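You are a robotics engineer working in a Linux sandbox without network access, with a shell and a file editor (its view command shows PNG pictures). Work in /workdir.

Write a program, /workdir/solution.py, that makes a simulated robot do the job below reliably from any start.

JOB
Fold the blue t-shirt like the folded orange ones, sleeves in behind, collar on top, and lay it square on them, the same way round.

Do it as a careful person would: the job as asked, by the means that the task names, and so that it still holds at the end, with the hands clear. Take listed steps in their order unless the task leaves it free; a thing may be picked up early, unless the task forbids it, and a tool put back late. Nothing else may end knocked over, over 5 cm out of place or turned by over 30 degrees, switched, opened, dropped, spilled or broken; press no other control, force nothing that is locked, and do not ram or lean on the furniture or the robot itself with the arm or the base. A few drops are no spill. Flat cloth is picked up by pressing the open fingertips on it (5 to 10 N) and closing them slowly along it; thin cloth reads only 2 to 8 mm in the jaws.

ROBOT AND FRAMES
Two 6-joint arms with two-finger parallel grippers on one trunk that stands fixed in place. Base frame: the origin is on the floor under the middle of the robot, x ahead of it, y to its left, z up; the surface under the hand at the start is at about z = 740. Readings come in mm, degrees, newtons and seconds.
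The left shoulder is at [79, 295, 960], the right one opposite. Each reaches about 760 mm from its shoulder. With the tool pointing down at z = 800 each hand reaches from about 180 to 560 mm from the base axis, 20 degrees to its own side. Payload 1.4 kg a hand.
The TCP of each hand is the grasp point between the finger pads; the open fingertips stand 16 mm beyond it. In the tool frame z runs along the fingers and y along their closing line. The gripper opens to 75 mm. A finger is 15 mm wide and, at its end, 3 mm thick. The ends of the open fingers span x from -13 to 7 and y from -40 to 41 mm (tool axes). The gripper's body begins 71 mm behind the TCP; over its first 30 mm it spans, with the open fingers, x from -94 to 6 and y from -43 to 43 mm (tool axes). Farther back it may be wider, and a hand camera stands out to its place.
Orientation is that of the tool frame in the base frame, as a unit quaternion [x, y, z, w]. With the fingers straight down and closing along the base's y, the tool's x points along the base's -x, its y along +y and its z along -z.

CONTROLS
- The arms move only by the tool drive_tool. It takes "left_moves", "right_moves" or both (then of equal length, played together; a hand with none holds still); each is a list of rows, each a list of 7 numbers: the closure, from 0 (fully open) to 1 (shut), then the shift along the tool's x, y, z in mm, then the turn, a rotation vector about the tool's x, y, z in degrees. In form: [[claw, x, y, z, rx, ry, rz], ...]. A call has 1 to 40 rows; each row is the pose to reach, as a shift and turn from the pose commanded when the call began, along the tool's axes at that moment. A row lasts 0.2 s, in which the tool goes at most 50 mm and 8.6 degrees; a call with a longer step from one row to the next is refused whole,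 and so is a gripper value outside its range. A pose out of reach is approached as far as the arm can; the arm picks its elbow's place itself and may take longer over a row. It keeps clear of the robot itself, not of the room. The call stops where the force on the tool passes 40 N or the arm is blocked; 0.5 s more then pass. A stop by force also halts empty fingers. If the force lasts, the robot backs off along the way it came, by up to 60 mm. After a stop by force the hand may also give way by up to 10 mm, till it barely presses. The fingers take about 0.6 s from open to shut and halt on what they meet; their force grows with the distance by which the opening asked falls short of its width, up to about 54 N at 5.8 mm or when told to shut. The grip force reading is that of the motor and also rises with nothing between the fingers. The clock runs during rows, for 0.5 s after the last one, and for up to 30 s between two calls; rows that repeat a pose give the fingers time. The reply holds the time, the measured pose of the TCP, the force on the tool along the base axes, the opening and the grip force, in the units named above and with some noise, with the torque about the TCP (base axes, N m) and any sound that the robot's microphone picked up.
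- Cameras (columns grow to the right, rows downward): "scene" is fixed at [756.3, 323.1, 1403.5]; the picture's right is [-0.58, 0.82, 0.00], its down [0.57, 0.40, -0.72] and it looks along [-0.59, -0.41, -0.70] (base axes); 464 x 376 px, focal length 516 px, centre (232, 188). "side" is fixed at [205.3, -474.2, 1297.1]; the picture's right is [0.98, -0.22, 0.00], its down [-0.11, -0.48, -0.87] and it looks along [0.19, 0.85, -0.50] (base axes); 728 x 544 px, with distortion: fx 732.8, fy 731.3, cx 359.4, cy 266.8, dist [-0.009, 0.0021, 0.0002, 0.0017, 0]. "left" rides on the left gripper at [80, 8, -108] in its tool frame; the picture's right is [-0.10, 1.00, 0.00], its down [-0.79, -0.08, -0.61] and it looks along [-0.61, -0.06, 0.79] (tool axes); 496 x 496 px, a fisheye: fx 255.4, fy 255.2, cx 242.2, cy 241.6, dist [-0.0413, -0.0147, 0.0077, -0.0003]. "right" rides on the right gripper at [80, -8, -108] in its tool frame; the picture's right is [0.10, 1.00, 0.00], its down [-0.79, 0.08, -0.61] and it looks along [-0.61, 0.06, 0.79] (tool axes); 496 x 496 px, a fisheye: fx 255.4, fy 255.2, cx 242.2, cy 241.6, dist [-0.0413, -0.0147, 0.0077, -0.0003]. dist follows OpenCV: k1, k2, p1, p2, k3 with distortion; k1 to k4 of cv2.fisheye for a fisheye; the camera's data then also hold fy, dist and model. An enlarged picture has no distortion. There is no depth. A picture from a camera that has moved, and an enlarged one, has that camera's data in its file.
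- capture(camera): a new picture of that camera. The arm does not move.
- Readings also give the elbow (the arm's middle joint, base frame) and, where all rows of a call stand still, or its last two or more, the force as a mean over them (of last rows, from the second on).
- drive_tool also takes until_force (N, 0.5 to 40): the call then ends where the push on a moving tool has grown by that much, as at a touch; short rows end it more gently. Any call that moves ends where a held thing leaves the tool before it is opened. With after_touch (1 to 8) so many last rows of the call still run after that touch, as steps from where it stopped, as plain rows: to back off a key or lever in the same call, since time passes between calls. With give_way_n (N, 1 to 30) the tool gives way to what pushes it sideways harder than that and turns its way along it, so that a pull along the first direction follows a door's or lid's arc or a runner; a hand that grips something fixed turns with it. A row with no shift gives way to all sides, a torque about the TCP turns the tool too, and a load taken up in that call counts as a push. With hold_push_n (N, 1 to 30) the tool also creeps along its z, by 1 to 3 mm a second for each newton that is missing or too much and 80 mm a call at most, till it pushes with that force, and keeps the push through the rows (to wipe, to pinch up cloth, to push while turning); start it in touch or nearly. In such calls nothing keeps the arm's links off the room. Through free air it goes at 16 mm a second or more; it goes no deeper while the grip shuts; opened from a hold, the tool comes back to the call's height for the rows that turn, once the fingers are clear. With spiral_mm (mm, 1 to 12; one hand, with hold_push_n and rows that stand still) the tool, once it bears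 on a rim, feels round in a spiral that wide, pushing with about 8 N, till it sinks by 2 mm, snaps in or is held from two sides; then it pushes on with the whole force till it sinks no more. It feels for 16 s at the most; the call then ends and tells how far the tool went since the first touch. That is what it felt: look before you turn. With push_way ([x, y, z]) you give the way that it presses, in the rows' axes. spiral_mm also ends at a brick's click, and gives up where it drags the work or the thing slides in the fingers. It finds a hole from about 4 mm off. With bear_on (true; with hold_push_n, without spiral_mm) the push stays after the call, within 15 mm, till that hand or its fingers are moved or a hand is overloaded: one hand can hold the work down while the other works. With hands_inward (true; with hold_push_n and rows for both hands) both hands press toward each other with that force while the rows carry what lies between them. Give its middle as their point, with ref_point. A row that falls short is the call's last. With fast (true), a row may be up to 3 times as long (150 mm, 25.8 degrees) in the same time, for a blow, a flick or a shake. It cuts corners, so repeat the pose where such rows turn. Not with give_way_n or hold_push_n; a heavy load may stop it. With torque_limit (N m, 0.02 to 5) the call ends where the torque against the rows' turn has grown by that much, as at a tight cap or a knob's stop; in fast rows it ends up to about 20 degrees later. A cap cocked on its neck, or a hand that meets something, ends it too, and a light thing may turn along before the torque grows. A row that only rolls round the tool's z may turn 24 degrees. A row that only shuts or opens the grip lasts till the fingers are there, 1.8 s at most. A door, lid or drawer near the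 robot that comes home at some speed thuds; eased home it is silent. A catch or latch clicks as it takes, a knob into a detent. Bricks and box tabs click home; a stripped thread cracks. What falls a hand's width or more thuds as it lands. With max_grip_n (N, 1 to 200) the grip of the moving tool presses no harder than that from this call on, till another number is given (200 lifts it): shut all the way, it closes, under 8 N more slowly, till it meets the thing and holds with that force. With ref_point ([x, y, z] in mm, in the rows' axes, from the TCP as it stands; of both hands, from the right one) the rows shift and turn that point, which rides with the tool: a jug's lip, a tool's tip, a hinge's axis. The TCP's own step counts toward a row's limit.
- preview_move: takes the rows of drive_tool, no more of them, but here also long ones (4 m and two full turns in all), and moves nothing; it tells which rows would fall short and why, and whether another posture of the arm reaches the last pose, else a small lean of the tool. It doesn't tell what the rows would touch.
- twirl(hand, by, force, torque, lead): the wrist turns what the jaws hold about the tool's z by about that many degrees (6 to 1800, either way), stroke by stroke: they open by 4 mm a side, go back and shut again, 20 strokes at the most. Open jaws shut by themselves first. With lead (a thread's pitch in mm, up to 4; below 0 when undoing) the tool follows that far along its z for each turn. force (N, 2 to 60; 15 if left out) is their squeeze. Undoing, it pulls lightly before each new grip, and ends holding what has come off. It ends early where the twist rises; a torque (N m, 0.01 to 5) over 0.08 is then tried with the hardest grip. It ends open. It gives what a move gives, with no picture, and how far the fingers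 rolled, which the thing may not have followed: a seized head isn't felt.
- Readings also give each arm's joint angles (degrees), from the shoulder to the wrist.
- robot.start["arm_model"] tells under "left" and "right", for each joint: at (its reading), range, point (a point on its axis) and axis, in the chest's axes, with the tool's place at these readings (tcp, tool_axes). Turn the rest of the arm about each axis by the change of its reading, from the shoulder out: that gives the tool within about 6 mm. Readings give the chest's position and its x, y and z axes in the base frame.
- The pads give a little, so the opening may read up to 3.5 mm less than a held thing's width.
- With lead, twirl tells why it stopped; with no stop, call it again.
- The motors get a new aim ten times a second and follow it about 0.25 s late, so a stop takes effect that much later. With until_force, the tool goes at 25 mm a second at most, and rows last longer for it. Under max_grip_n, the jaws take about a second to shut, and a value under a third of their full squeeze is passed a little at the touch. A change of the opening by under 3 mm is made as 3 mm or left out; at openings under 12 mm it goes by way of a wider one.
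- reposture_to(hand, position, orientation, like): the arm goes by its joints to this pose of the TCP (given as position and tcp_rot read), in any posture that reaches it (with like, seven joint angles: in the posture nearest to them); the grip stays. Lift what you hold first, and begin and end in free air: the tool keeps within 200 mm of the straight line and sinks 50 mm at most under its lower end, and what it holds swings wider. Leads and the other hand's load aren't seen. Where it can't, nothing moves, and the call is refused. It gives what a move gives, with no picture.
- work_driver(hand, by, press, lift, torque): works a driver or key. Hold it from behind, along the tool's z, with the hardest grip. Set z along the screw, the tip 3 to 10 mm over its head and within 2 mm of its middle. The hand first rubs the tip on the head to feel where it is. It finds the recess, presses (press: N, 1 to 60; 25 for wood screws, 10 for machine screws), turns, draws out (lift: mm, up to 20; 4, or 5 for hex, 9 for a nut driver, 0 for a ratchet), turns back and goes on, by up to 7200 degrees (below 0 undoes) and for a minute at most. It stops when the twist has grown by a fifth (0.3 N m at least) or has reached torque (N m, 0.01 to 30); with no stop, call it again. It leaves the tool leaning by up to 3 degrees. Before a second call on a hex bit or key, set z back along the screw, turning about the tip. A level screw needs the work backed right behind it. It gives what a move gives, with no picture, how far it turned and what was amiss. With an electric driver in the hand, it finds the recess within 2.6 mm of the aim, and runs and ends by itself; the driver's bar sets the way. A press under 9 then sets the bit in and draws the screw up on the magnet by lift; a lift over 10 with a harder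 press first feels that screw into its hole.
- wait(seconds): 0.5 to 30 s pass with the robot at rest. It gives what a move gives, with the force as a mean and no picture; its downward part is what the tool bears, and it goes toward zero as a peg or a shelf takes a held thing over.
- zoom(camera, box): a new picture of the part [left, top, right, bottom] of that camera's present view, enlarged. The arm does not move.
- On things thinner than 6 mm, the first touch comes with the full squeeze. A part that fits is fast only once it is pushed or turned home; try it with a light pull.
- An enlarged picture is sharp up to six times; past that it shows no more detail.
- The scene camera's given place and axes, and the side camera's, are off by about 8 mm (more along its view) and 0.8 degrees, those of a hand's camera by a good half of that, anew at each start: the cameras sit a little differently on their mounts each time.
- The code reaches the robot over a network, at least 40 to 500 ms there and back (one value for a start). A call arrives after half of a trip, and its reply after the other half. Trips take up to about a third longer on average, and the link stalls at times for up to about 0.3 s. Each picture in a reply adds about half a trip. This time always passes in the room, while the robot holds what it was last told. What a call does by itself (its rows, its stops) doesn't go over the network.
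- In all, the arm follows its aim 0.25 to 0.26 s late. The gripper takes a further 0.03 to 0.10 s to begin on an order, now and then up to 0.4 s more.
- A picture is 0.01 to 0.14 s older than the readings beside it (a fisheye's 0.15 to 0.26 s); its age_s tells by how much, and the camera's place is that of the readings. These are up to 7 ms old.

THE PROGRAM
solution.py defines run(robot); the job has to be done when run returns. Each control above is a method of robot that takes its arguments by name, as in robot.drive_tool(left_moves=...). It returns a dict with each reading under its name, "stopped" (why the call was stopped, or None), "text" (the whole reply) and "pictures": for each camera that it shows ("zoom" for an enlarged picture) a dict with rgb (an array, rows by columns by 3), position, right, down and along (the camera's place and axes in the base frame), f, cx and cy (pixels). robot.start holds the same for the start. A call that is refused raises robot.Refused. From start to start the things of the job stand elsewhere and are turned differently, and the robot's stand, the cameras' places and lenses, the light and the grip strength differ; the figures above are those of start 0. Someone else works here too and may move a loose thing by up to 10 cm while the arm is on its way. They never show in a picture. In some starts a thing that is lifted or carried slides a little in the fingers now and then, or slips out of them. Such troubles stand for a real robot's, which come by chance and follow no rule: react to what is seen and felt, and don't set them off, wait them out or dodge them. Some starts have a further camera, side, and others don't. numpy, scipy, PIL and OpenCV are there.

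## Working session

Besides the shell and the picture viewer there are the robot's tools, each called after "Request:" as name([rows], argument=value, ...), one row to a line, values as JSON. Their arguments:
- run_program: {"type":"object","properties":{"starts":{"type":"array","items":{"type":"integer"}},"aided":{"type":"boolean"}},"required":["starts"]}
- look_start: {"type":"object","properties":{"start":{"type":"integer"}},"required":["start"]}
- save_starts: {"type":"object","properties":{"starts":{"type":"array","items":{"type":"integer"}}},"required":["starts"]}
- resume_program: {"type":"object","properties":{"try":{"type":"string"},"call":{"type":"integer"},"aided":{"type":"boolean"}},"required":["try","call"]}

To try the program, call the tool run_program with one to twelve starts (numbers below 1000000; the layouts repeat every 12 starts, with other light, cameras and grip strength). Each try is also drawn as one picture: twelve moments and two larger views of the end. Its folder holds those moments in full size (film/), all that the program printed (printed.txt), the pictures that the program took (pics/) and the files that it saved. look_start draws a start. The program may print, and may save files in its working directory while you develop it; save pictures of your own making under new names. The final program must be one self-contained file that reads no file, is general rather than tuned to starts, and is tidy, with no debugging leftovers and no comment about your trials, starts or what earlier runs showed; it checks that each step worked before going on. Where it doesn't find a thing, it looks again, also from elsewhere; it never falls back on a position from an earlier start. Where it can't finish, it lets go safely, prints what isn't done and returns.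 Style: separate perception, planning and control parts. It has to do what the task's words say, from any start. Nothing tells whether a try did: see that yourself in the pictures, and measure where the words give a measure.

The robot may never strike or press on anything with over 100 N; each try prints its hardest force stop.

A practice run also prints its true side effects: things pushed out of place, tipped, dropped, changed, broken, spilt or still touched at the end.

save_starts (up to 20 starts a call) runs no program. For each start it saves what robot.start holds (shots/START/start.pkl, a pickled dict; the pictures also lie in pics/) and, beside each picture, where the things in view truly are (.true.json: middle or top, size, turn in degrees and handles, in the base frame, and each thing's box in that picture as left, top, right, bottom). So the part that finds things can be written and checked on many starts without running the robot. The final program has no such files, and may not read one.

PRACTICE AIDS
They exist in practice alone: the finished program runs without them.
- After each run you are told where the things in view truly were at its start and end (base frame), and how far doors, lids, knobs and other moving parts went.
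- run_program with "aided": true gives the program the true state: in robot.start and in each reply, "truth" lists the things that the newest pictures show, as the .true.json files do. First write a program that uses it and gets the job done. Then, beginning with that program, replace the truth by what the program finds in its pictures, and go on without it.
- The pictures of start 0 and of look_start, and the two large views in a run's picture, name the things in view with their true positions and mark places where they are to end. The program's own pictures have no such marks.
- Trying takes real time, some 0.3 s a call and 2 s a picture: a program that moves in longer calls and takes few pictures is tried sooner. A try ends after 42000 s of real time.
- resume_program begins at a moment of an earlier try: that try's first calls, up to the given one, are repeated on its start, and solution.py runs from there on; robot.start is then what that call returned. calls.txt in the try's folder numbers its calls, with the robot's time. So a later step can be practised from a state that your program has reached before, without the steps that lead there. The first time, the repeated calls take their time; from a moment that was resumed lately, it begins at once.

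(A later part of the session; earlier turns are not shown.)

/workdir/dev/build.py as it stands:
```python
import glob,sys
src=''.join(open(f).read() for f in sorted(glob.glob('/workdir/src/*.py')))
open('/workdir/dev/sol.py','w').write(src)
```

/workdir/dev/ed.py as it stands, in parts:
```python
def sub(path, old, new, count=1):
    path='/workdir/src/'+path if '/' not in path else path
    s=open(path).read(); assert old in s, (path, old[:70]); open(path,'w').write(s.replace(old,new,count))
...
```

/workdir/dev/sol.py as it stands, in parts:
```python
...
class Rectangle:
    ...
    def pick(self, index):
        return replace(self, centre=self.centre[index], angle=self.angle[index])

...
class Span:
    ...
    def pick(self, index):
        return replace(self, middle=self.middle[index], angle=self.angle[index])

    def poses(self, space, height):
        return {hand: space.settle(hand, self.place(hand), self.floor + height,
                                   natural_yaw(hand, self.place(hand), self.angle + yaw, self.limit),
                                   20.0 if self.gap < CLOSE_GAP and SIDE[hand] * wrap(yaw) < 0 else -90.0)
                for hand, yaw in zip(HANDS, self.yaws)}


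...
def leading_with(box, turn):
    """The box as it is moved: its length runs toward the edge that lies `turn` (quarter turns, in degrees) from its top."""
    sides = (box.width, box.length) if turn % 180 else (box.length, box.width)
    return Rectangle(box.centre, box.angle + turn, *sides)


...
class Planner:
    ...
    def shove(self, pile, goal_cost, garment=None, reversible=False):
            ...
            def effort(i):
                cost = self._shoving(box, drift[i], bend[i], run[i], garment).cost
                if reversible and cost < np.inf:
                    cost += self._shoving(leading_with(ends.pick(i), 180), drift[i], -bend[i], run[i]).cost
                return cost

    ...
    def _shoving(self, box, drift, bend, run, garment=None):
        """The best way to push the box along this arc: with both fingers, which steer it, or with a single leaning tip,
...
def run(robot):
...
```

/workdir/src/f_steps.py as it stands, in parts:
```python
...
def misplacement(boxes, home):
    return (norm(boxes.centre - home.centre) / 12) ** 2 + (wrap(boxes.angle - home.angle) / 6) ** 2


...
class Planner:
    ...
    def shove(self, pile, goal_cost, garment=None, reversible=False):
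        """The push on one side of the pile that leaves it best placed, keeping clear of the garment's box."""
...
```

```bash
cd /workdir; cat src/a_base.py; cat dev/dbg.py; cat /tmp/sh.py; cat dev/exp_push.py; ls runs | head -80
```

```text
"""Fold the blue t-shirt like the orange ones and lay it square on their pile."""
import contextlib
import functools
import itertools
from dataclasses import dataclass, replace

import cv2
import numpy as np
from scipy import ndimage, sparse
from scipy.optimize import least_squares
from scipy.sparse.linalg import spsolve
from scipy.spatial.transform import Rotation

# Lengths are in mm and angles in degrees, in the base frame, unless said otherwise.
HANDS = ("left", "right")
SIDE = {"left": 1.0, "right": -1.0}
OTHER = {"left": "right", "right": "left"}
TABLE_Z = 740.0


class Failure(Exception):
    """A step of the job could not be done."""


# ======================================================================================
# Geometry and the arm's kinematics
# ======================================================================================

def unit(v):
    v = np.asarray(v, float)
    return v / np.maximum(np.linalg.norm(v, axis=-1, keepdims=True), 1e-9)


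def norm(v):
    return np.linalg.norm(v, axis=-1)


def heading(angle):
    return np.stack([np.cos(np.radians(angle)), np.sin(np.radians(angle))], -1)


def bearing(v):
    v = np.asarray(v)
    return np.degrees(np.arctan2(v[..., 1], v[..., 0]))


def wrap(angle, period=360.0):
    return (angle + period / 2) % period - period / 2


def left_of(v):
    return np.stack([-v[..., 1], v[..., 0]], -1)


def at_height(xy, height):
    """The points that lie `height` above the table at xy."""
    xy = np.asarray(xy, float)
    return np.stack(np.broadcast_arrays(xy[..., 0], xy[..., 1], TABLE_Z + height), -1)


def rot_about(axis, angle):
    i, j = (axis + 1) % 3, (axis + 2) % 3
    matrix = np.zeros(np.shape(angle) + (3, 3))
    matrix[..., axis, axis] = 1.0
    matrix[..., i, i] = matrix[..., j, j] = np.cos(np.radians(angle))
    matrix[..., j, i] = np.sin(np.radians(angle))
    matrix[..., i, j] = -matrix[..., j, i]
    return matrix


rot_x, rot_y, rot_z = (functools.partial(rot_about, axis) for axis in range(3))


def rot_vector(vector):
    return cv2.Rodrigues(np.radians(np.asarray(vector, float)))[0]


def turn_between(first, second):
    """Rotation vector from one orientation to another, in the axes of the first."""
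    return Rotation.from_matrix(first.T @ second).as_rotvec(degrees=True)


TOOL_DOWN = np.diag([-1.0, 1.0, -1.0])
FINGERTIP, OPENING = 16.0, 75.0
LINKS = np.array([[20.0, 0, 0], [0, 0, 264.0], [245.0, 0, 60.0], [0, 0, -74.0], [44.0, 0, 166.3 + FINGERTIP]])
JOINT_LOW = np.array([-148.0, -88.0, 33.0, -88.0, 2.0, -118.0])
JOINT_HIGH = np.array([173.0, 118.0, 175.0, 88.0, 178.0, 118.0])
JOINT_STIFFNESS = np.array([80.0, 80.0, 80.0, 10.0, 10.0, 10.0])  # N m per radian

# A hand's pose is six numbers: the fingertips' place, then `yaw`, `tilt` and `lean`. The fingers
# slope by `tilt` toward `yaw` and close across it; with no `lean` both tips are equally high.
YAW, TILT, LEAN = 3, 4, 5


def shoulder(hand):
    return np.array([60.0, 300.0 * SIDE[hand], 960.0])


def axes_of(pose):
    return rot_z(pose[..., YAW]) @ rot_x(pose[..., LEAN]) @ rot_y(-pose[..., TILT]) @ TOOL_DOWN


def outward(hand, places):
    return bearing(np.asarray(places)[..., :2] - shoulder(hand)[:2])


def natural_yaw(hand, place, yaw, limit=180.0):
    """The yaw, give or take full turns, that is nearest to the way the arm points, and at most `limit` off it."""
    return outward(hand, place) + np.clip(wrap(yaw - outward(hand, place)), -limit, limit)


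def pose_at(hand, q):
    tip, axes = tool_frame(hand, q)
    yaw, lean, tilt = Rotation.from_matrix(axes @ TOOL_DOWN).as_euler("ZXY", degrees=True)
    return np.r_[tip, natural_yaw(hand, tip, yaw), -tilt, lean]


def arm_chain(hand, q):
    """Places of shoulder, elbow, forearm end, wrist and fingertips, and the axes of the links that end there."""
    q = np.moveaxis(q, -1, 0)
    axes = [rot_z(-SIDE[hand] * q[0])]
    for angle in (q[1], q[2] - 90, q[3] - 90):
        axes.append(axes[-1] @ rot_y(angle))
    axes.append(axes[-1] @ rot_x(SIDE[hand] * (q[4] - 90)) @ rot_z(SIDE[hand] * q[5]) @ TOOL_DOWN)
    axes = np.stack(axes, -3)
    return shoulder(hand) + np.cumsum((axes @ LINKS[..., None])[..., 0], -2), axes


def tool_frame(hand, q):
    points, axes = arm_chain(hand, q)
    return points[..., -1, :], axes[..., -1, :, :]


def joints_for(hand, pose):
    """Joint angles that give these poses; where the arm is too short, its elbow is overstretched."""
    axes = axes_of(pose)
    wrist = pose[..., :3] - axes @ LINKS[4] - shoulder(hand)
    azimuth = bearing(wrist)
    m = rot_z(-azimuth) @ axes @ TOOL_DOWN
    pitch = np.arctan2(m[..., 0, 2], m[..., 2, 2])
    out = norm(wrist[..., :2]) - LINKS[0, 0] - LINKS[3, 2] * np.sin(pitch)
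    up = wrist[..., 2] - LINKS[3, 2] * np.cos(pitch)
    upper_arm, forearm = norm(LINKS[1:3])
    cosine = (out ** 2 + up ** 2 - upper_arm ** 2 - forearm ** 2) / (2 * upper_arm * forearm)
    bend = np.arccos(np.clip(cosine, -1, 0.99)) - np.clip(2 * (cosine - 0.99), 0, 1.5)
    lean = np.arctan2(out, up) - np.arctan2(forearm * np.sin(bend), upper_arm + forearm * np.cos(bend))
    elbow = bend + np.arctan2(LINKS[2, 2], LINKS[2, 0])
    swing, roll = -np.arcsin(np.clip(m[..., 1, 2], -1, 1)), np.arctan2(m[..., 1, 0], m[..., 1, 1])
    q = np.degrees(np.stack([-np.radians(azimuth), lean, elbow, pitch - lean - elbow, swing, roll], -1))
    return wrap(q * [SIDE[hand], 1, 1, 1, SIDE[hand], SIDE[hand]] + [0, 0, 0, 180, 90, 0])


def joint_margins(q):
    """How many degrees each joint keeps from its ends, and the elbow from being stretched."""
    return np.minimum(q - JOINT_LOW, JOINT_HIGH - q)


def bent_joints(hand, q, offsets):
    """Where the links stand when the motors read q: off by `offsets` and sagging a little."""
    points, _ = arm_chain(hand, q)
    out = (points - shoulder(hand))[:, :2] @ heading(-SIDE[hand] * q[0])
    wrist_load = out[3:].mean()
    sag = [0.0, 0.5e-3 * (out[1] + 2 * wrist_load - 3 * out[0]),
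           0.7e-3 * (wrist_load - out[1]), 2.0e-3 * (wrist_load - out[2]), 0.0, 0.0]
    return q + offsets + sag


def yielding(hand, q, push):
    """By how much the soft joints must be overdriven for the fingertips to push down with `push` (N)."""
    points, axes = arm_chain(hand, q)
    pitch = axes[..., 0, :, 1]
    turns = np.stack([0 * pitch, pitch, pitch, pitch, SIDE[hand] * axes[..., 3, :, 0],
                      -SIDE[hand] * axes[..., 4, :, 2]], -2)
    levers = points[..., 4:, :] - points[..., [0, 0, 1, 2, 3, 3], :]
    return np.degrees((np.cross(levers, [0, 0, -push]) * turns).sum(-1) / 1000.0 / JOINT_STIFFNESS)
"""development wrapper: logs every call and saves pictures"""
import sys,os,time,pickle,traceback
sys.path.insert(0,'/workdir/dev')
import numpy as np
np.set_printoptions(precision=1,suppress=True,linewidth=200)
LOG=None
def log(*a):
    global LOG
    if LOG is None: LOG=open('log.txt','a')
    print(*a,file=LOG,flush=True)
def start_no(): return int(os.getcwd().split('start')[-1].split('_')[0])
def blue(truth):
    for t in truth or []:
        if t['name'].startswith('blue'): return t
class Spy:
    def __init__(s,robot):
        s.r=robot;s.start=robot.start;s.Refused=robot.Refused;s.n=0;s.last=robot.start;s.truth=robot.start.get('truth');s.t0=time.time();s.tag=''
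    def __getattr__(s,name):
        def call(**kw):
            t=time.time();r=getattr(s.r,name)(**kw);s.n+=1
            if name=='preview_move':
                if 'every row' not in r['text']: log('PREVIEW',r['text'])
                return r
            if blue(r.get('truth')): s.truth=r['truth']
            if name in('capture','zoom'):
                pic=dict(r['pictures']['zoom' if name=='zoom' else kw['camera']])
                pickle.dump({'pic':pic,'cam':kw['camera'],'read':{k:v for k,v in s.last.items() if k not in('pictures','arm_model')},'truth':r.get('truth')},open(f"shot_{s.n:03d}_{kw['camera']}{'_z' if name=='zoom' else ''}.pkl",'wb'))
                log(f"#{s.n} {name} {kw['camera']} real={time.time()-t:.0f}")
            else:
                if 'time_s' in r: s.last=r
                pickle.dump((s.n,name,kw,{k:v for k,v in r.items() if k!='pictures'}),open('calls.pkl','ab'))
                n=max([len(v) for k,v in kw.items() if k.endswith('_moves')]+[0])
                log(f"#{s.n} {name} t={r.get('time_s')} real={time.time()-t:.0f}/{time.time()-s.t0:.0f} rows={n}",{k:v for k,v in kw.items() if not k.endswith('_moves')} or '',
                    *[f"{h[0].upper()} {np.round(r[h+'_position']).astype(int).tolist()} F{np.round(r[h+'_force']).astype(int).tolist()} w{r[h+'_grip_width']}" for h in('left','right') if h+'_position' in r],r.get('stopped') or '')
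                extra=[l for l in r['text'].split('\n') if l and not l.startswith(('left_','right_','time_s','chest','left joints','right joints','truth'))]
                if extra: log('    TEXT',' | '.join(extra)[:400])
            return r
        return call
def draw(S,name,marks=(),polys=(),half=380):
    """top view mosaic: robot at the bottom, its left on the left"""
    import cv2,sol
    c=S.centre if S.found else np.array([450,50.]);g=sol.Grid(c-half,c+half,1.5);best=np.full(g.shape,-1e9);im=np.zeros((*g.shape,3),np.float32)
    for p in S.pictures:
        px=g.pixels(p,sol.CLOTH_Z);ok=sol.sample(~sol.grow(sol.shrink(p.robot(),2),4),px)>.9
        w=np.where(ok,-sol.norm(g.points-p.position[:2])*(1 if p.fisheye is not None else .5),-1e8);u=w>best;im[u]=sol.sample(p.rgb,px)[u];best[u]=w[u]
    im=np.clip(im*1.25,0,255).astype(np.uint8)[...,::-1].copy()
    T=lambda P:(g.shape[0]-1-g.to_cells(P)[...,::-1]).astype(np.int32)
    im=im.transpose(1,0,2)[::-1,::-1].copy()
    if S.found: cv2.polylines(im,[T(S.outline)],True,(255,255,255),1)
    for P in polys: cv2.polylines(im,[T(np.asarray(P))],True,(0,0,255),1)
    for p,t,col in marks:
        q=tuple(map(int,T(np.asarray(p)[:2])));cv2.circle(im,q,4,col,-1);cv2.putText(im,t,(q[0]+5,q[1]-3),0,.5,col,1)
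    if name: cv2.imwrite(name,im)
    return im
import sys;sys.path.insert(0,'/workdir/dev')
from kit import *
for st in range(24,36):
    try: d=pickle.load(open(sorted(__import__('glob').glob(f'/workdir/runs/018_start{st}/state_*'))[0],'rb'))
    except Exception: print(st,'none');continue
    S=Space(d['calibration']);S.pile=pile=d['pile'];P=Planner(S);t=time.time()
    c=lambda p:round(float(P.stacking_cost(p)[0]),1)
    print('layout',st%12,'pile',pile.centre,round(pile.angle),'cost',c(pile))
    for k in range(3):
        if c(pile)<STACKING_COST: break
        try: s=P.shove(pile,P.stacking_cost,reversible=True)
        except Failure as e: print('   ',e);break
        pile=s.goal;print('   ',s.hand,s.width,'->',pile.centre,round(pile.angle),'cost',round(s.cost,1),c(pile),s.poses[0],s.poses[-1],round(time.time()-t))
from trial import *
def oranges(job,tag=None):
    r=job.robot.r.capture(camera='right');job.robot.n+=1
    if tag: cv2.imwrite(f'cam_{tag}.png',np.asarray(r['pictures']['right']['rgb'])[...,::-1])
    return [(f0(mine(job.calibration,t['centre'])),t['yaw'],t['tilt']) for t in r['truth'] if 'orange' in t['name']]
class Push(Trial):
    def do(s):
        s.get_bearings();S=s.look_at_shirt();heap=Rectangle.around(S.outline);h='right'
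        sh=s.planner.shove(s.space.pile,s.planner.stacking_cost,heap);s.space.pile=None;P=sh.poses;first=P[0]+np.r_[26*heading(P[0][YAW]),0,0,0,0]
        def go(p,speed,push=0.,tag=None):
            with s.arms.route() as r: r.jaws([h],OPENING,push);r.move({h:p},speed,exact=True);r.pause(1)
            said('AT',f0(p),'push',push,'err',np.round(s.arms.pose(h)-p,1),'F',f0(s.arms.reply[h+'_force']),oranges(s,tag))
        with s.arms.route() as r: r.jaws([h],OPENING);r.move({h:lifted(first,150),'left':parked('left')},QUICK);r.move({h:lifted(first,35)},BRISK)
        go(first,70,tag='a')
        for z,push in((0,0),(0,2),(0,4),(0,7)): go(placed(first,first[:2],z),47,push)
        go(lifted(first,20),70);dz=0 if start_no()<36 else -6;go(lifted(first,dz),70)
        Q=np.array([np.interp(np.arange(0,len(P)-.99,.5),np.arange(len(P)),c) for c in P.T]).T
        for k,p in enumerate(Q): go(lifted(p,dz),95,tag=str(k))
003_start0
004_start0
004_start1
004_start10
004_start11
004_start2
004_start3
004_start4
004_start5
004_start6
004_start7
004_start8
004_start9
005_start0
005_start1
005_start10
005_start11
005_start2
005_start3
005_start7
005_start9
006_start0
006_start1
006_start10
006_start11
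006_start12
006_start13
006_start14
006_start2
006_start3
006_start6
006_start7
006_start9
007_start9
008_start12
009_start0
009_start1
009_start10
009_start11
009_start12
009_start13
009_start14
009_start2
009_start3
009_start6
009_start7
009_start9
010_start3
011_start3
012_start3
013_start0
013_start1
013_start10
013_start11
013_start2
013_start3
013_start4
013_start5
013_start6
013_start7
013_start8
013_start9
014_start3
015_start3
016_start3
017_start24
017_start25
017_start26
017_start27
017_start28
017_start29
017_start30
017_start31
017_start32
017_start33
017_start34
017_start35
018_start24
018_start25
018_start26
```

View /workdir/start0/pics/000_scene.png

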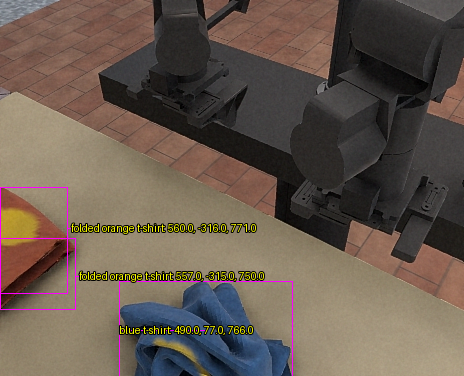

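```bash
cd /workdir; cat dev/dry.py dev/fake.py dev/kit.py dev/brief.sh; cat src/b_vision.py | sed -n 1,140p
```

```text
"""planner dry run: the cloth is a polygon that does what it should"""
import sys;sys.path.insert(0,'/workdir/dev')
from fake import *
def synth2(P,printed=None):
    S=Survey.__new__(Survey);S.grid=g=Grid(P.mean(0)-450,P.mean(0)+450,CELL);S.cut_off=False
    S._describe(filled(g,P),norm(g.points-printed)<47 if printed is not None else np.zeros(g.shape,bool));return S
def clip(P,side,hem,top):
    P=resample(P,5.);lim=hem+(top-hem)*P[:,1]/447;P[:,0]=side*np.minimum(side*P[:,0],lim);return P
class Dry(Job):
    def __init__(s,st,collar,face):
        s.fake=Fake(st%8);s.fake.verbose=False;C=load_cal(f'013_start{st}')
        if st==8: C.table=replace(C.table.facing(heading(45)),length=1300.);C.table.centre=C.table.point(-(1300-load_cal('013_start8').table.facing(heading(45)).length)/2,0)
        s.calibration=C;s.arms=Arms(s.fake,C);s.space=s.arms.space;s.space.pile=replace(pile_of(C,st),length=234,width=205);s.planner=Planner(s.space);s.laid=None;s.kinds=[];s.shapes=[];s.marks=[]
        s.fake.reply0=s.fake.reply;s.fake.reply=lambda:{**s.fake.reply0(),**{h+'_grip_width':5. if s.closed[h] else 60. for h in HANDS}};s.closed={h:False for h in HANDS}
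        d=s.fake.drive_tool
        def drive(**kw):
            for h in HANDS: s.closed[h]=kw[h+'_moves'][-1][0]>.95
            return d(**kw)
        s.fake.drive_tool=drive
        H=s.planner.home;print(' home',H.span.middle,H.span.angle,H.travel,round(H.cost,1));s.whereabouts=H.span.middle
        s.sp=Spread(H.span.moved(150).middle,H.span.angle+90*collar);s.face=face;s.own=clip(SHIRT,1 if s.sp.across@heading(H.span.angle)<0 else -1,150,150)
        P=s.planner;sp=P.spreading
        def spreading(lie,holds,start):
            r=sp(lie,holds,start);s.last=r;h,poses,lay,col=r;s.marks+=[p[:2] for p in poses.values()]
            print('  ',h.kind,round(h.cost,1),'rank',[id(x) for x in holds].index(id(h)),'lay',lay.span.middle,lay.span.angle,lay.travel,round(lay.cost,1),col,[p[3:5] for p in poses.values()]);return r
        P.spreading=spreading;pl=P.packet_lay
        def packet_lay(*a): s.pl=r=pl(*a);print('   packet',r.span.middle,r.span.angle,r.travel,round(r.cost,1),np.array(r.span.yaws));return r
        P.packet_lay=packet_lay
    def get_bearings(s): pass
    def look_at_pile(s,p): s.go(s.overlook(p))
    def go(s,poses):
        with s.arms.route() as r: r.move(poses,QUICK)
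    def look_at_shirt(s,heights=FLAT):
        s.go(s.overlook(s.whereabouts) if heights==STACKED else {h:survey_pose(h,s.whereabouts) for h in HANDS});P=s.sp.on_table(s.own);s.shapes.append(P)
        return synth2(P,s.sp.on_table(PRINT) if s.face else None)
    def pull_taut(s,span,h): return span.gap+10
    def spread(s,survey=None):
        if survey: print('   REJECTED');raise SystemExit
        r=super().spread();h,poses,lay,col=s.last
        own=s.sp.own(h.spots);side=np.sign(own[0,0]);top='left' if norm(poses['left'][:2]-h.spots[1])<1 else 'right'
        ang=lay.span.angle+90*SIDE[top];back=np.sign(lay.travel)*heading(lay.span.angle);was=np.sign(h.body@heading(Span.held_by(poses).angle))
        if was!=np.sign(lay.travel): s.face=not s.face
        sp=Spread(np.zeros(2),ang);side=-np.sign(sp.across@back)
        s.sp=Spread(lay.span.middle-25*back-sp.on_table((side*abs(own[:,0]).mean(),own[:,1].mean())),ang);s.own=clip(SHIRT,side,*(abs(own[:,0])));s.side=side
        return r
    def tuck(s):
        r=super().tuck();s.own=clip(s.own,-s.side,HEM_FOLD,TOP_FOLD);print('   tucked');return r
    def pinch(s,poses,*a):
        s.marks+=[p[:2] for p in poses.values()];print('      pinch',*[np.round(p[[0,1,3,4]]) for p in poses.values()]);super().pinch(poses,*a)
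    def halve(s):
        r=super().halve()
        if r==s.stack:
            s.own=s.own.copy();s.own[:,1]=np.maximum(s.own[:,1],226);sp=Spread(np.zeros(2),s.pl.span.angle);s.sp=Spread(s.pl.span.moved(-GRIP).middle-sp.on_table((0,226)),sp.angle)
        return r
    def tow(s,t):
        super().tow(t);(a,_,w0),(b,_,w1)=t.stops[0],t.stops[-1];R=rot_z(w1-w0)[:2,:2];s.sp=Spread(b+R@(s.sp.origin-a),s.sp.angle+w1-w0)
        print('   tow',t.hand,a,round(w0),'->',b,round(w1),'pile',round(s.space.pile.angle));s.marks+=[p for p,_,_ in t.stops]
    def set_down(s): print('   SET DOWN');traceback.print_exc(limit=-3);raise SystemExit
def picture(J,name):
    im=np.full((400,500,3),255,np.uint8);T=lambda P:np.stack([250-np.asarray(P)[...,1]/3.6,330-np.asarray(P)[...,0]/3.6],-1).astype(np.int32)
    cv2.polylines(im,[T(J.calibration.table.corners()),T(np.array([[163,437],[163,-437],[-100,-437],[-100,437]]))],True,(0,0,0));cv2.fillPoly(im,[T(J.space.pile.corners())],(80,160,255))
    for k,P in enumerate(J.shapes): cv2.polylines(im,[T(P)],True,[(200,200,200),(255,0,0),(0,160,0),(0,0,255),(200,0,200),(200,160,0),(0,120,200),(0,0,0)][k%8],1)
    for p in J.marks: cv2.circle(im,tuple(T(p).tolist()),2,(0,0,0),-1)
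    cv2.putText(im,name,(5,390),0,.6,(0,0,0),1);return im
if __name__=='__main__':
    ims=[]
    for a in sys.argv[2:]:
        st,collar,face=a.split(',');print('LAYOUT',a);t=time.time();J=Dry(int(st),int(collar),int(face))
        try: J.do()
        except SystemExit: pass
        print('  time',round(time.time()-t),'sim',round(J.fake.t));ims.append(picture(J,a))
    while len(ims)%3: ims.append(ims[0]*0)
    cv2.imwrite(sys.argv[1],np.vstack([np.hstack(ims[i:i+3]) for i in range(0,len(ims),3)]))
"""kinematic stand-in to catch errors before a slow run"""
from kit import *
def frame_joints(h,p,R):
    yaw,lean,tilt=Rotation.from_matrix(R@TOOL_DOWN).as_euler("ZXY",degrees=True);return joints_for(h,np.r_[p+16*R[:,2],yaw,-tilt,lean])
class Fake:
    class Refused(Exception):pass
    def __init__(s,st,aim=None):
        s.start=pickle.load(open(f'/workdir/shots/{st}/start.pkl','rb'));s.st=st;s.t=0;s.verbose=True
        s.truth=pickle.load(open(f'/workdir/dev/cal_{st}.pkl','rb'))[2];s.start['truth']=s.truth
        s.p={h:(np.array(s.start[h+'_position']),Rotation.from_quat(s.start[h+'_tcp_rot']).as_matrix()) for h in HANDS}
        if aim:
            a=pickle.load(open(f'/workdir/runs/{aim}.pkl','rb'));s.p=dict(a) if isinstance(a,dict) else dict(zip(HANDS,a));s.start.update(s.reply())
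    def reply(s):
        r={'stopped':None,'text':'','time_s':round(s.t,1),'truth':s.truth}
        for h in HANDS:
            r[h+'_position']=s.p[h][0].tolist();r[h+'_tcp_rot']=Rotation.from_matrix(s.p[h][1]).as_quat();r[h+'_force']=[0,0,0];r[h+'_grip_width']=5.
            r[h+'_joint angles']=np.insert(frame_joints(h,*s.p[h]),2,0)
        return r
    def drive_tool(s,fast=False,**kw):
        for h in HANDS:
            if h+'_moves' not in kw: continue
            p0,R0=s.p[h];assert len(kw[h+'_moves'])<=40
            for row in kw[h+'_moves']:
                p,R=p0+R0@row[1:4],R0@rot_vector(row[4:]);k=3 if fast else 1
                assert 0<=row[0]<=1 and norm(p-s.p[h][0])<=50*k and norm(turn_between(s.p[h][1],R))<=8.6*k,(norm(p-s.p[h][0]),norm(turn_between(s.p[h][1],R)))
                s.p[h]=p,R
            n=len(kw[h+'_moves'])
        s.t+=n*.2+.8;return s.reply()
    def wait(s,seconds): s.t+=seconds;return s.reply()
    def capture(s,camera): return {'pictures':{camera:s.start['pictures'][camera]},'truth':s.truth}
    def zoom(s,camera,box): return {'pictures':{'zoom':s.start['pictures'][camera]},'truth':s.truth}
    def preview_move(s,**kw):
        Q={}
        for h in HANDS:
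            p0,R0=s.p[h];Q[h]=np.array([frame_joints(h,p0+R0@row[1:4],R0@rot_vector(row[4:])) for row in kw[h+'_moves']])
        m=[joint_margins(Q[h]) for h in HANDS];B=[arm_balls(h,Q[h]) for h in HANDS];b=[body_gap(h,x) for h,x in zip(HANDS,B)];g=arms_gap(*B)
        if s.verbose: print('preview',len(g),'joint',[int(v.min()) for v in m],'body',[int(v.min()) for v in b],'arms',int(g.min()),'at',g.argmin(),'roll',[int(abs(Q[h][:,5]).max()) for h in HANDS])
        return {'text':'every row is in reach'}
"""helpers for trials"""
from dbg import *
from sol import *
import sol
NAMES=['H0','H1','S0','S1']
PILES={k:((v[0],v[1],771),v[2]) for k,v in enumerate([(560,-316,-92),(450,-377,-80),(494,-412,-107),(443,-321,-93),(141,-578,-158),(611,74,-58),(536,-462,-105),(416,-426,-103),(109,-698,-122),(512,-353,-114),(469,-330,-65),(569,-292,-111)])}
def mine(C,p): return rot_z((C.errors['right'][0]-C.errors['left'][0])/2)@np.array(p,float)
def pile_of(C,st):
    c,yaw=PILES[st%12];return Rectangle(mine(C,c)[:2],yaw+90+bearing(mine(C,[1,0,0])),244,215)
def load_cal(run):
    C=pickle.load(open(f'/workdir/runs/{run}/cal.pkl','rb'))
    if int(run[:3])<14: C.mounts={h:(s-[0,0,16],l) for h,(s,l) in C.mounts.items()}
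    return C
def resume(robot,cal,aim):
    C=load_cal(cal);A=Arms(robot,C);a=pickle.load(open(f'/workdir/runs/{aim}.pkl','rb'));A.aims=[a[h] for h in HANDS] if isinstance(a,dict) else a
    A.row.widths=np.array([40.,40]);A.space.pile=pile_of(C,start_no());return C,A
def save(A,tag): pickle.dump(A.aims,open(f'aim_{tag}.pkl','wb'))
def box_for(pic,pts,pad=10):
    px=pic.project(np.c_[pts,np.full(len(pts),750.)]);lo,hi=px.min(0)-pad,px.max(0)+pad;s=min((hi-lo).max(),495);c=np.clip((lo+hi)/2,s/2,496-s/2)
    return [*(c-s/2),*(c+s/2)]
def do(A,r): t=time.time();rows=r.rows();log('  planned',len(r.wish),'points',len(rows),'rows',round(time.time()-t,2));A.play(rows)
def see(A,C,robot,tag,marks=(),move=True,at=(450,50)):
    if move: r=A.route();r.move({h:survey_pose(h,np.array(at)) for h in HANDS},QUICK);r.pause(2);do(A,r)
    P=[A.picture(h) for h in HANDS];S=Survey(P,C.table)
    S=Survey(P+[A.picture(p.hand,box_for(p,S.outline,14)) for p in P],C.table)
    save(A,tag);b=blue(robot.truth);S.own=np.array([mine(C,p)[:2] for p in b['own_corners']+[b['neck']]]);S.fit=fit_spread(S)[0]
    draw(S,f'top_{tag}.png',[(p,n,(0,255,255)) for p,n in zip(S.own,NAMES+['N'])]+[(p,'',(0,255,0)) for p in marks],[S.fit.on_table(SHIRT)],half=330)
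    log('LOOK',tag,'call',robot.n,'area',int(S.area),'print',int(S.print_area),'fit',S.fit,Rectangle.around(S.outline),b)
    return S
def edge_point(S,p,d):
    t=np.arange(0,400,1.);o=S.shape.outside(p+t[:,None]*d)>0
    return p+t[np.argmax(o)]*d
def straight_edge(S,p,d,half=130):
    E=np.array([edge_point(S,p+t*left_of(d),d) for t in np.linspace(-half,half,11)]);c=E.mean(0);v=np.linalg.svd(E-c)[2][0]
    n=left_of(v);return c,n*np.sign(n@d)
def strip_frame(S,up):
    R=Rectangle.around(S.outline);v=R.along if R.length>R.width else left_of(R.along);v=v*np.sign(v@up)
    c1,n1=straight_edge(S,R.centre,left_of(v),110);c2,n2=straight_edge(S,R.centre,-left_of(v),110)
    v=-left_of(unit(n1-n2));c=(c1+c2)/2;t=(S.outline-c)@v;hem=edge_point(S,c,-v)
    log('STRIP width',norm(c1-c2),'length',t.max()-(hem-c)@v)
    return hem,v,t.max()-(hem-c)@v
def grab(A,P,width,slides=None):
    r=A.route();add_pinch(r,P,width,slides);do(A,r)
    log('GRAB',*[(h,p,'err',A.pose(h)-p,A.opening(h)) for h,p in P.items()])
    if min(A.opening(h) for h in P)<1.2: raise Failure('empty')
def holding(A,P):
    r=A.route();r.jaws(P,0.);return r
def synth(P):
    S=Survey.__new__(Survey);S.grid=g=Grid((-100,-900),(1000,800),CELL);S.mask=filled(g,P);S.shape=Shape(g,S.mask);S.print_area=0
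    S.outline=resample(P,4.);S.outline=S.outline if polygon_area(S.outline)>0 else S.outline[::-1];S.centre=g.points[S.mask].mean(0);return S
#!/bin/bash
for d in "$@"; do echo "== $d"; grep '^>> \|^PREVIEW\|TEXT\|^[a-zA-Z.]*Error\|^sol\.' $d/log.txt | grep -v '>> END\|>> LOOK\|>> SET DOWN\|^sol\.' | sed 's/^>> //; s/ | first.*//' | cut -c1-${W:-170}; done


# ======================================================================================
# Perception: cameras, colours and the calibration of the arms on the table's edges
# ======================================================================================

class Picture:
    """A picture of a hand's camera with its lens and the joint readings at which it was taken."""

    def __init__(self, hand, data, joints):
        self.hand, self.joints = hand, joints
        self.rgb = np.asarray(data["rgb"])
        self.centre = np.array([data["cx"], data["cy"]])
        self.focal = np.array([data["f"], data.get("fy", data["f"])])
        self.fisheye = np.asarray(data["dist"]) if data.get("model") == "fisheye" else None
        self.position = self.axes = None
        self.colour = cv2.GaussianBlur(self.rgb.astype(np.float32), (0, 0), 0.8) + 2.0
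        logs = np.log(self.colour)
        self.red_green = logs[..., 0] - logs[..., 1]
        self.green_blue = logs[..., 1] - logs[..., 2]
        self.brightness = self.colour.mean(2)

    def _stretch(self, angle):
        return 1 + sum(k * angle ** (2 * i + 2) for i, k in enumerate(self.fisheye))

    def camera_rays(self, pixels):
        xy = (np.asarray(pixels, float) + 0.5 - self.centre) / self.focal
        if self.fisheye is None:
            return unit(np.concatenate([xy, np.ones_like(xy[..., :1])], -1))
        radius = angle = norm(xy)[..., None]
        for _ in range(6):
            angle = radius / self._stretch(angle)
        return np.concatenate([unit(xy) * np.sin(angle), np.cos(angle)], -1)

    def rays(self, pixels):
        return self.camera_rays(pixels) @ self.axes.T

    def project(self, points):
        """Pixels of these points; far outside the picture for points behind the lens."""
        local = (np.asarray(points, float) - self.position) @ self.axes
        angle = np.minimum(np.arctan2(norm(local[..., :2]), local[..., 2]), 1.4)[..., None]
        radius = np.tan(angle) if self.fisheye is None else angle * self._stretch(angle)
        return unit(local[..., :2]) * radius * self.focal + self.centre - 0.5

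    def on_plane(self, pixels, z):
        rays = self.rays(pixels)
        reach = (z - self.position[2]) / np.minimum(rays[..., 2:], -1e-3)
        return (self.position + rays * reach)[..., :2]

    def box_around(self, points, margin=14):
        """The square part of the picture that shows these points."""
        pixels, size = self.project(points), min(self.rgb.shape[:2]) - 1
        low, high = pixels.min(0) - margin, pixels.max(0) + margin
        half = np.clip((high - low).max(), 90, size) / 2
        middle = np.clip((low + high) / 2, half, size - half)
        return [int(v) for v in (*(middle - half), *(middle + half))]

    def blue(self):
        return (self.red_green + self.green_blue < -0.42) & (self.red_green < -0.2)

    def orange(self):
        return (self.red_green > 0.3) & (self.green_blue < 0.7) & (self.brightness > 25)

    def yellow(self):
        return (self.green_blue > 0.75) & (self.red_green > -0.05) & (self.red_green < 0.45)

    def to_blurred_edge(self, mask):
        """The mask, widened to where its colour has half faded into that around it."""
        inside, around = shrink(mask, 3), grow(mask, 9) & ~grow(mask, 5)
        if not inside.any() or not around.any():
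            return mask
        tint = self.colour[..., 2] - self.colour[..., 0]
        own, other = np.median(tint[inside]), np.median(tint[around])
        return mask | (grow(mask, 4) & (abs(tint - own) < abs(tint - other)))

    def print_on(self, cloth):
        """The yellow and green print, where it borders on this cloth and lies within its bounds."""
        green = (self.red_green < -0.2) & (self.green_blue > 0.05) & (self.brightness > 35)
        labels, _ = ndimage.label(grow(shrink(self.yellow() | green, 1), 3))
        return np.isin(labels, labels[(labels > 0) & grow(shrink(cloth, 2), 4)]) & hulls(grow(shrink(cloth, 1), 3))

    def robot(self):
        grey = (abs(self.red_green) < 0.16) & (abs(self.green_blue) < 0.14)
        return (grey & (self.brightness < 105)) | (self.brightness < 16)

    def white(self):
        return (abs(self.red_green) < 0.1) & (abs(self.green_blue) < 0.09)

    def table(self):
        """The largest smooth patch of the table's colour."""
        beige = ((self.green_blue > 0.13) & (self.green_blue < 0.5) & (self.red_green > -0.08)
                 & (self.red_green < 0.22) & (self.brightness > 85))
        core = largest_patch(shrink(beige, 4))
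        if core.sum() < 1500:
            return np.zeros_like(core)
        logs = np.log(self.colour)
        slope = np.sqrt((cv2.Sobel(logs, -1, 1, 0) ** 2 + cv2.Sobel(logs, -1, 0, 1) ** 2).sum(2)) / 8
        alike = ((abs(self.red_green - np.median(self.red_green[core])) < 0.07)
                 & (abs(self.green_blue - np.median(self.green_blue[core])) < 0.11)
                 & (self.brightness > 0.6 * np.median(self.brightness[core])) & (slope < 0.035))
        return largest_patch(grow(shrink(alike, 2), 2))


def disc(radius):
    return cv2.getStructuringElement(cv2.MORPH_ELLIPSE, (2 * radius + 1, 2 * radius + 1))


def grow(mask, radius):
    return cv2.dilate(mask.astype(np.uint8), disc(radius)) > 0


def shrink(mask, radius):
    return cv2.erode(mask.astype(np.uint8), disc(radius)) > 0


def largest_patch(mask):
    count, labels, stats, _ = cv2.connectedComponentsWithStats(mask.astype(np.uint8), connectivity=4)
    if count < 2:
        return np.zeros(mask.shape, bool)
    return labels == 1 + np.argmax(stats[1:, cv2.CC_STAT_AREA])


def hulls(mask):
    """The mask with each patch filled out to its convex hull."""
    image = mask.astype(np.uint8)
    for contour in cv2.findContours(image.copy(), cv2.RETR_EXTERNAL, cv2.CHAIN_APPROX_SIMPLE)[0]:
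        cv2.fillConvexPoly(image, cv2.convexHull(contour), 1)
    return image > 0


def outer_contour(mask):
    """The longest outer contour of a mask as (column, row) pairs; empty if there is none."""
    contours, _ = cv2.findContours(mask.astype(np.uint8), cv2.RETR_EXTERNAL, cv2.CHAIN_APPROX_NONE)
    return max(contours, key=len)[:, 0].astype(float) if contours else np.zeros((0, 2))


def sample(image, pixels):
    """Values of an image at fractional (column, row) pixels, given as a two-dimensional array."""
    return cv2.remap(image.astype(np.float32), pixels.astype(np.float32), None, cv2.INTER_LINEAR)
```

```bash
cd /workdir/dev; cat ed.py; python3 - <<'E'
from ed import *
sub('f_steps',"""                    cost += self._shoving(leading_with(ends.pick(i), 180), drift[i], -bend[i], run[i]).cost
""","""                    cost += min(self._shoving(leading_with(ends.pick(i), 180), drift[i], -bend[i], run[i] - 15).cost, 3.0)
""")
E
cd ..; python3 dev/build.py; python3 /tmp/sh.py
```

```text
def sub(path, old, new, count=1):
    path='/workdir/src/'+path if '/' not in path else path
    s=open(path).read(); assert old in s, (path, old[:70]); open(path,'w').write(s.replace(old,new,count))
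def cut(path, start, end, new):
    path='/workdir/src/'+path if '/' not in path else path
    s=open(path).read(); a=s.index(start); b=s.index(end,a) if end else len(s); open(path,'w').write(s[:a]+new+s[b:])
layout 0 pile [ 535.5 -314. ] -2 cost 11.3
    right 0.0 -> [ 494.9 -154.6] 14 cost -8.3 0.0 [ 562.3 -423.7  740.   -91.6  -12.    10. ] [ 561.3 -325.5  740.   -82.6  -12.    10. ] 8
layout 1 pile [ 431.7 -376.7] 9 cost 9.7
    right 75.0 -> [ 410.3 -243.4] 9 cost -9.3 0.0 [ 449.2 -486.2  740.   -80.9  -14.     0. ] [ 426.  -341.   740.   -80.9  -14.     0. ] 7
layout 2 pile [ 489.1 -411.1] -17 cost 14.0
    right 75.0 -> [ 475.1 -141.8] 23 cost -12.5 0.0 [ 480.5 -521.6  740.  -106.7  -14.     0. ] [ 536.5 -219.7  740.   -65.6  -14.     0. ] 7
layout 3 pile [ 411.8 -335.4] -5 cost 8.9
    right 75.0 -> [ 420.8 -200.7] -2 cost -8.5 0.0 [ 405.2 -445.2  740.   -95.4  -14.     0. ] [ 421.4 -298.7  740.   -91.9  -14.     0. ] 5
28 none
layout 5 pile [598.5  73.2] 32 cost 9.8
    the pile cannot be pushed to where it is wanted
layout 6 pile [ 530.  -458.8] -15 cost 16.4
    right 0.0 -> [ 489.5 -159.8] 14 cost -13.1 0.0 [ 530.9 -572.5  740.  -104.8  -12.    22. ] [ 555.1 -456.8  740.   -94.   -12.    22. ] 7
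layout 7 pile [ 418.4 -412.1] -11 cost 12.0
    right 75.0 -> [ 426.5 -197.6] -1 cost -11.2 0.0 [ 411.9 -520.8  740.  -101.3  -14.     0. ] [ 439.9 -293.5  740.   -90.4  -14.     0. ] 6
layout 8 pile [ 104.1 -692.5] -31 cost 19.3
    right 0.0 -> [ 391.6 -309.4] 97 cost -6.1 5.9 [ -44.  -693.1  740.  -209.8  -12.    10. ] [  79.3 -750.8  740.  -186.9  -12.    10. ] 8
    the pile cannot be pushed to where it is wanted
layout 9 pile [ 488.6 -359.9] -26 cost 13.1
    right 75.0 -> [ 472.7 -149. ] 10 cost -10.5 0.0 [ 484.9 -480.9  740.  -115.6  -14.     0. ] [ 539.4 -235.7  740.   -77.7  -14.     0. ] 11
layout 10 pile [ 441.2 -337.3] 25 cost 7.8
    right 75.0 -> [ 411.1 -268.6] 23 cost -7.1 0.0 [ 472.8 -444.4  740.   -65.4   -8.     0. ] [ 434.1 -365.7  740.   -67.5   -8.     0. ] 8
layout 11 pile [ 549.8 -276.8] -21 cost 12.0
    the pile cannot be pushed to where it is wantedTraceback (most recent call last):
  File "<stdin>", line 2, in <module>
  File "/workdir/dev/ed.py", line 3, in sub
    s=open(path).read(); assert old in s, (path, old[:70]); open(path,'w').write(s.replace(old,new,count))
      ~~~~^^^^^^
FileNotFoundError: [Errno 2] No such file or directory: '/workdir/src/f_steps'
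```

```bash
cd /workdir/dev; python3 - <<'E'
from ed import *
sub('f_steps.py',"""                    cost += self._shoving(leading_with(ends.pick(i), 180), drift[i], -bend[i], run[i]).cost
""","""                    cost += min(self._shoving(leading_with(ends.pick(i), 180), drift[i], -bend[i], run[i] - 15).cost, 3.0)
""")
E
cd ..; python3 dev/build.py; sed -i 's/for st in range(24,36):/for st in map(int,sys.argv[1:]):/' /tmp/sh.py; cat >> /tmp/sh.py <<'E'
    home=S.pile
    for k in range(6):
        if misplacement(pile,home)<4: break
        try: s=P.shove(pile,lambda m:misplacement(m,home))
        except Failure as e: print('   back',e);break
        pile=s.end;print('   back',s.hand,s.width,'->',pile.centre,round(pile.angle),'cost',round(s.cost,1),round(misplacement(pile,home),1),s.poses[0],s.poses[-1],round(time.time()-t))
E
python3 /tmp/sh.py 35 24 30 29
```

```text
layout 11 pile [ 549.8 -276.8] -21 cost 12.0
    right 75.0 -> [536.5 -33.8] 3 cost -7.4 0.0 [ 535.  -385.9  740.  -110.6  -14.     0. ] [ 565.3 -127.6  740.   -86.   -14.     0. ] 9
   back left 0.0 -> [ 543.1 -108.5] -1 cost -415.2 207.8 [532.1  73.4 740.   79.4 -12.  -35. ] [547.1 -13.2 740.   72.3 -12.  -35. ] 10
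   back left 0.0 -> [ 545. -181.] -4 cost -195.8 71.3 [545.4  -1.2 740.   73.2 -12.  -35. ] [554.7 -86.1 740.   67.  -12.  -35. ] 12
   back left 0.0 -> [ 549.1 -265.9] -6 cost -61.4 6.5 [542.9 -73.2 740.   67.3 -12.  -35. ] [ 551.7 -170.1  740.    61.3  -12.   -35. ] 14
   back right 0.0 -> [ 548.2 -280.9] -8 cost 0.1 4.3 [ 577.3 -161.   740.    83.7  -12.   -22. ] [ 582.3 -190.1  740.    79.9  -12.   -22. ] 15
   back right 75.0 -> [ 550.7 -266.1] -11 cost -0.0 3.6 [ 509.2 -383.6  740.   -98.4  -14.     0. ] [ 507.2 -354.2  740.  -102.3  -14.     0. ] 15
layout 0 pile [ 535.5 -314. ] -2 cost 11.3
    right 0.0 -> [ 494.9 -154.6] 14 cost -8.3 0.0 [ 562.3 -423.7  740.   -91.6  -12.    10. ] [ 561.3 -325.5  740.   -82.6  -12.    10. ] 9
   back right 75.0 -> [ 535.5 -314. ] -2 cost -193.3 0.0 [458.1 -51.6 740.  104.2  -8.   -0. ] [ 531.5 -216.7  740.    87.3   -8.    -0. ] 10
layout 6 pile [ 530.  -458.8] -15 cost 16.4
    right 0.0 -> [ 489.5 -159.8] 14 cost -13.1 0.0 [ 530.9 -572.5  740.  -104.8  -12.    22. ] [ 555.1 -456.8  740.   -94.   -12.    22. ] 9
   back right 75.0 -> [ 530.  -458.8] -15 cost -654.2 0.0 [452.2 -56.1 740.  104.3 -14.   -0. ] [ 548.5 -362.4  740.    74.   -14.    -0. ] 11
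layout 5 pile [598.5  73.2] 32 cost 9.8
    left 0.0 -> [604.2  48.9] 27 cost 8.6 9.2 [593.9 202.  740.   94.6 -12.  -10. ] [619.4 165.2 740.   91.5 -12.  -10. ] 8/workdir/dev/sol.py:1585: RuntimeWarning: invalid value encountered in scalar divide
  width, stroke = (0.0, run / np.ceil(run / 110)) if leans[variant] else (OPENING, run)
Traceback (most recent call last):
  File "/tmp/sh.py", line 11, in <module>
    try: s=P.shove(pile,P.stacking_cost,reversible=True)
           ~~~~~~~^^^^^^^^^^^^^^^^^^^^^^^^^^^^^^^^^^^^^^
  File "/workdir/dev/sol.py", line 1552, in shove
    i, cost = cheapest(costs, effort, 250)
              ~~~~~~~~^^^^^^^^^^^^^^^^^^^^
  File "/workdir/dev/sol.py", line 1308, in cheapest
    best = min(best, (index, costs[index] + extra(index)), key=lambda found: found[1])
                                            ~~~~~^^^^^^^
  File "/workdir/dev/sol.py", line 1549, in effort
    cost += min(self._shoving(leading_with(ends.pick(i), 180), drift[i], -bend[i], run[i] - 15).cost, 3.0)
                ~~~~~~~~~~~~~^^^^^^^^^^^^^^^^^^^^^^^^^^^^^^^^^^^^^^^^^^^^^^^^^^^^^^^^^^^^^^^^^^
  File "/workdir/dev/sol.py", line 1586, in _shoving
    return Shove(hand, width, poses_for(hand, stroke)[0][variant], shoved(box, drift, bend, stroke),
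                              ~~~~~~~~~^^^^^^^^^^^^^^
  File "/workdir/dev/sol.py", line 1564, in poses_for
    boxes = shoved(box, drift, bend, np.linspace(0, distance + SHOVE_LAG, int(distance / 46) + 2))
                                                                          ~~~^^^^^^^^^^^^^^^
ValueError: cannot convert float NaN to integer
```

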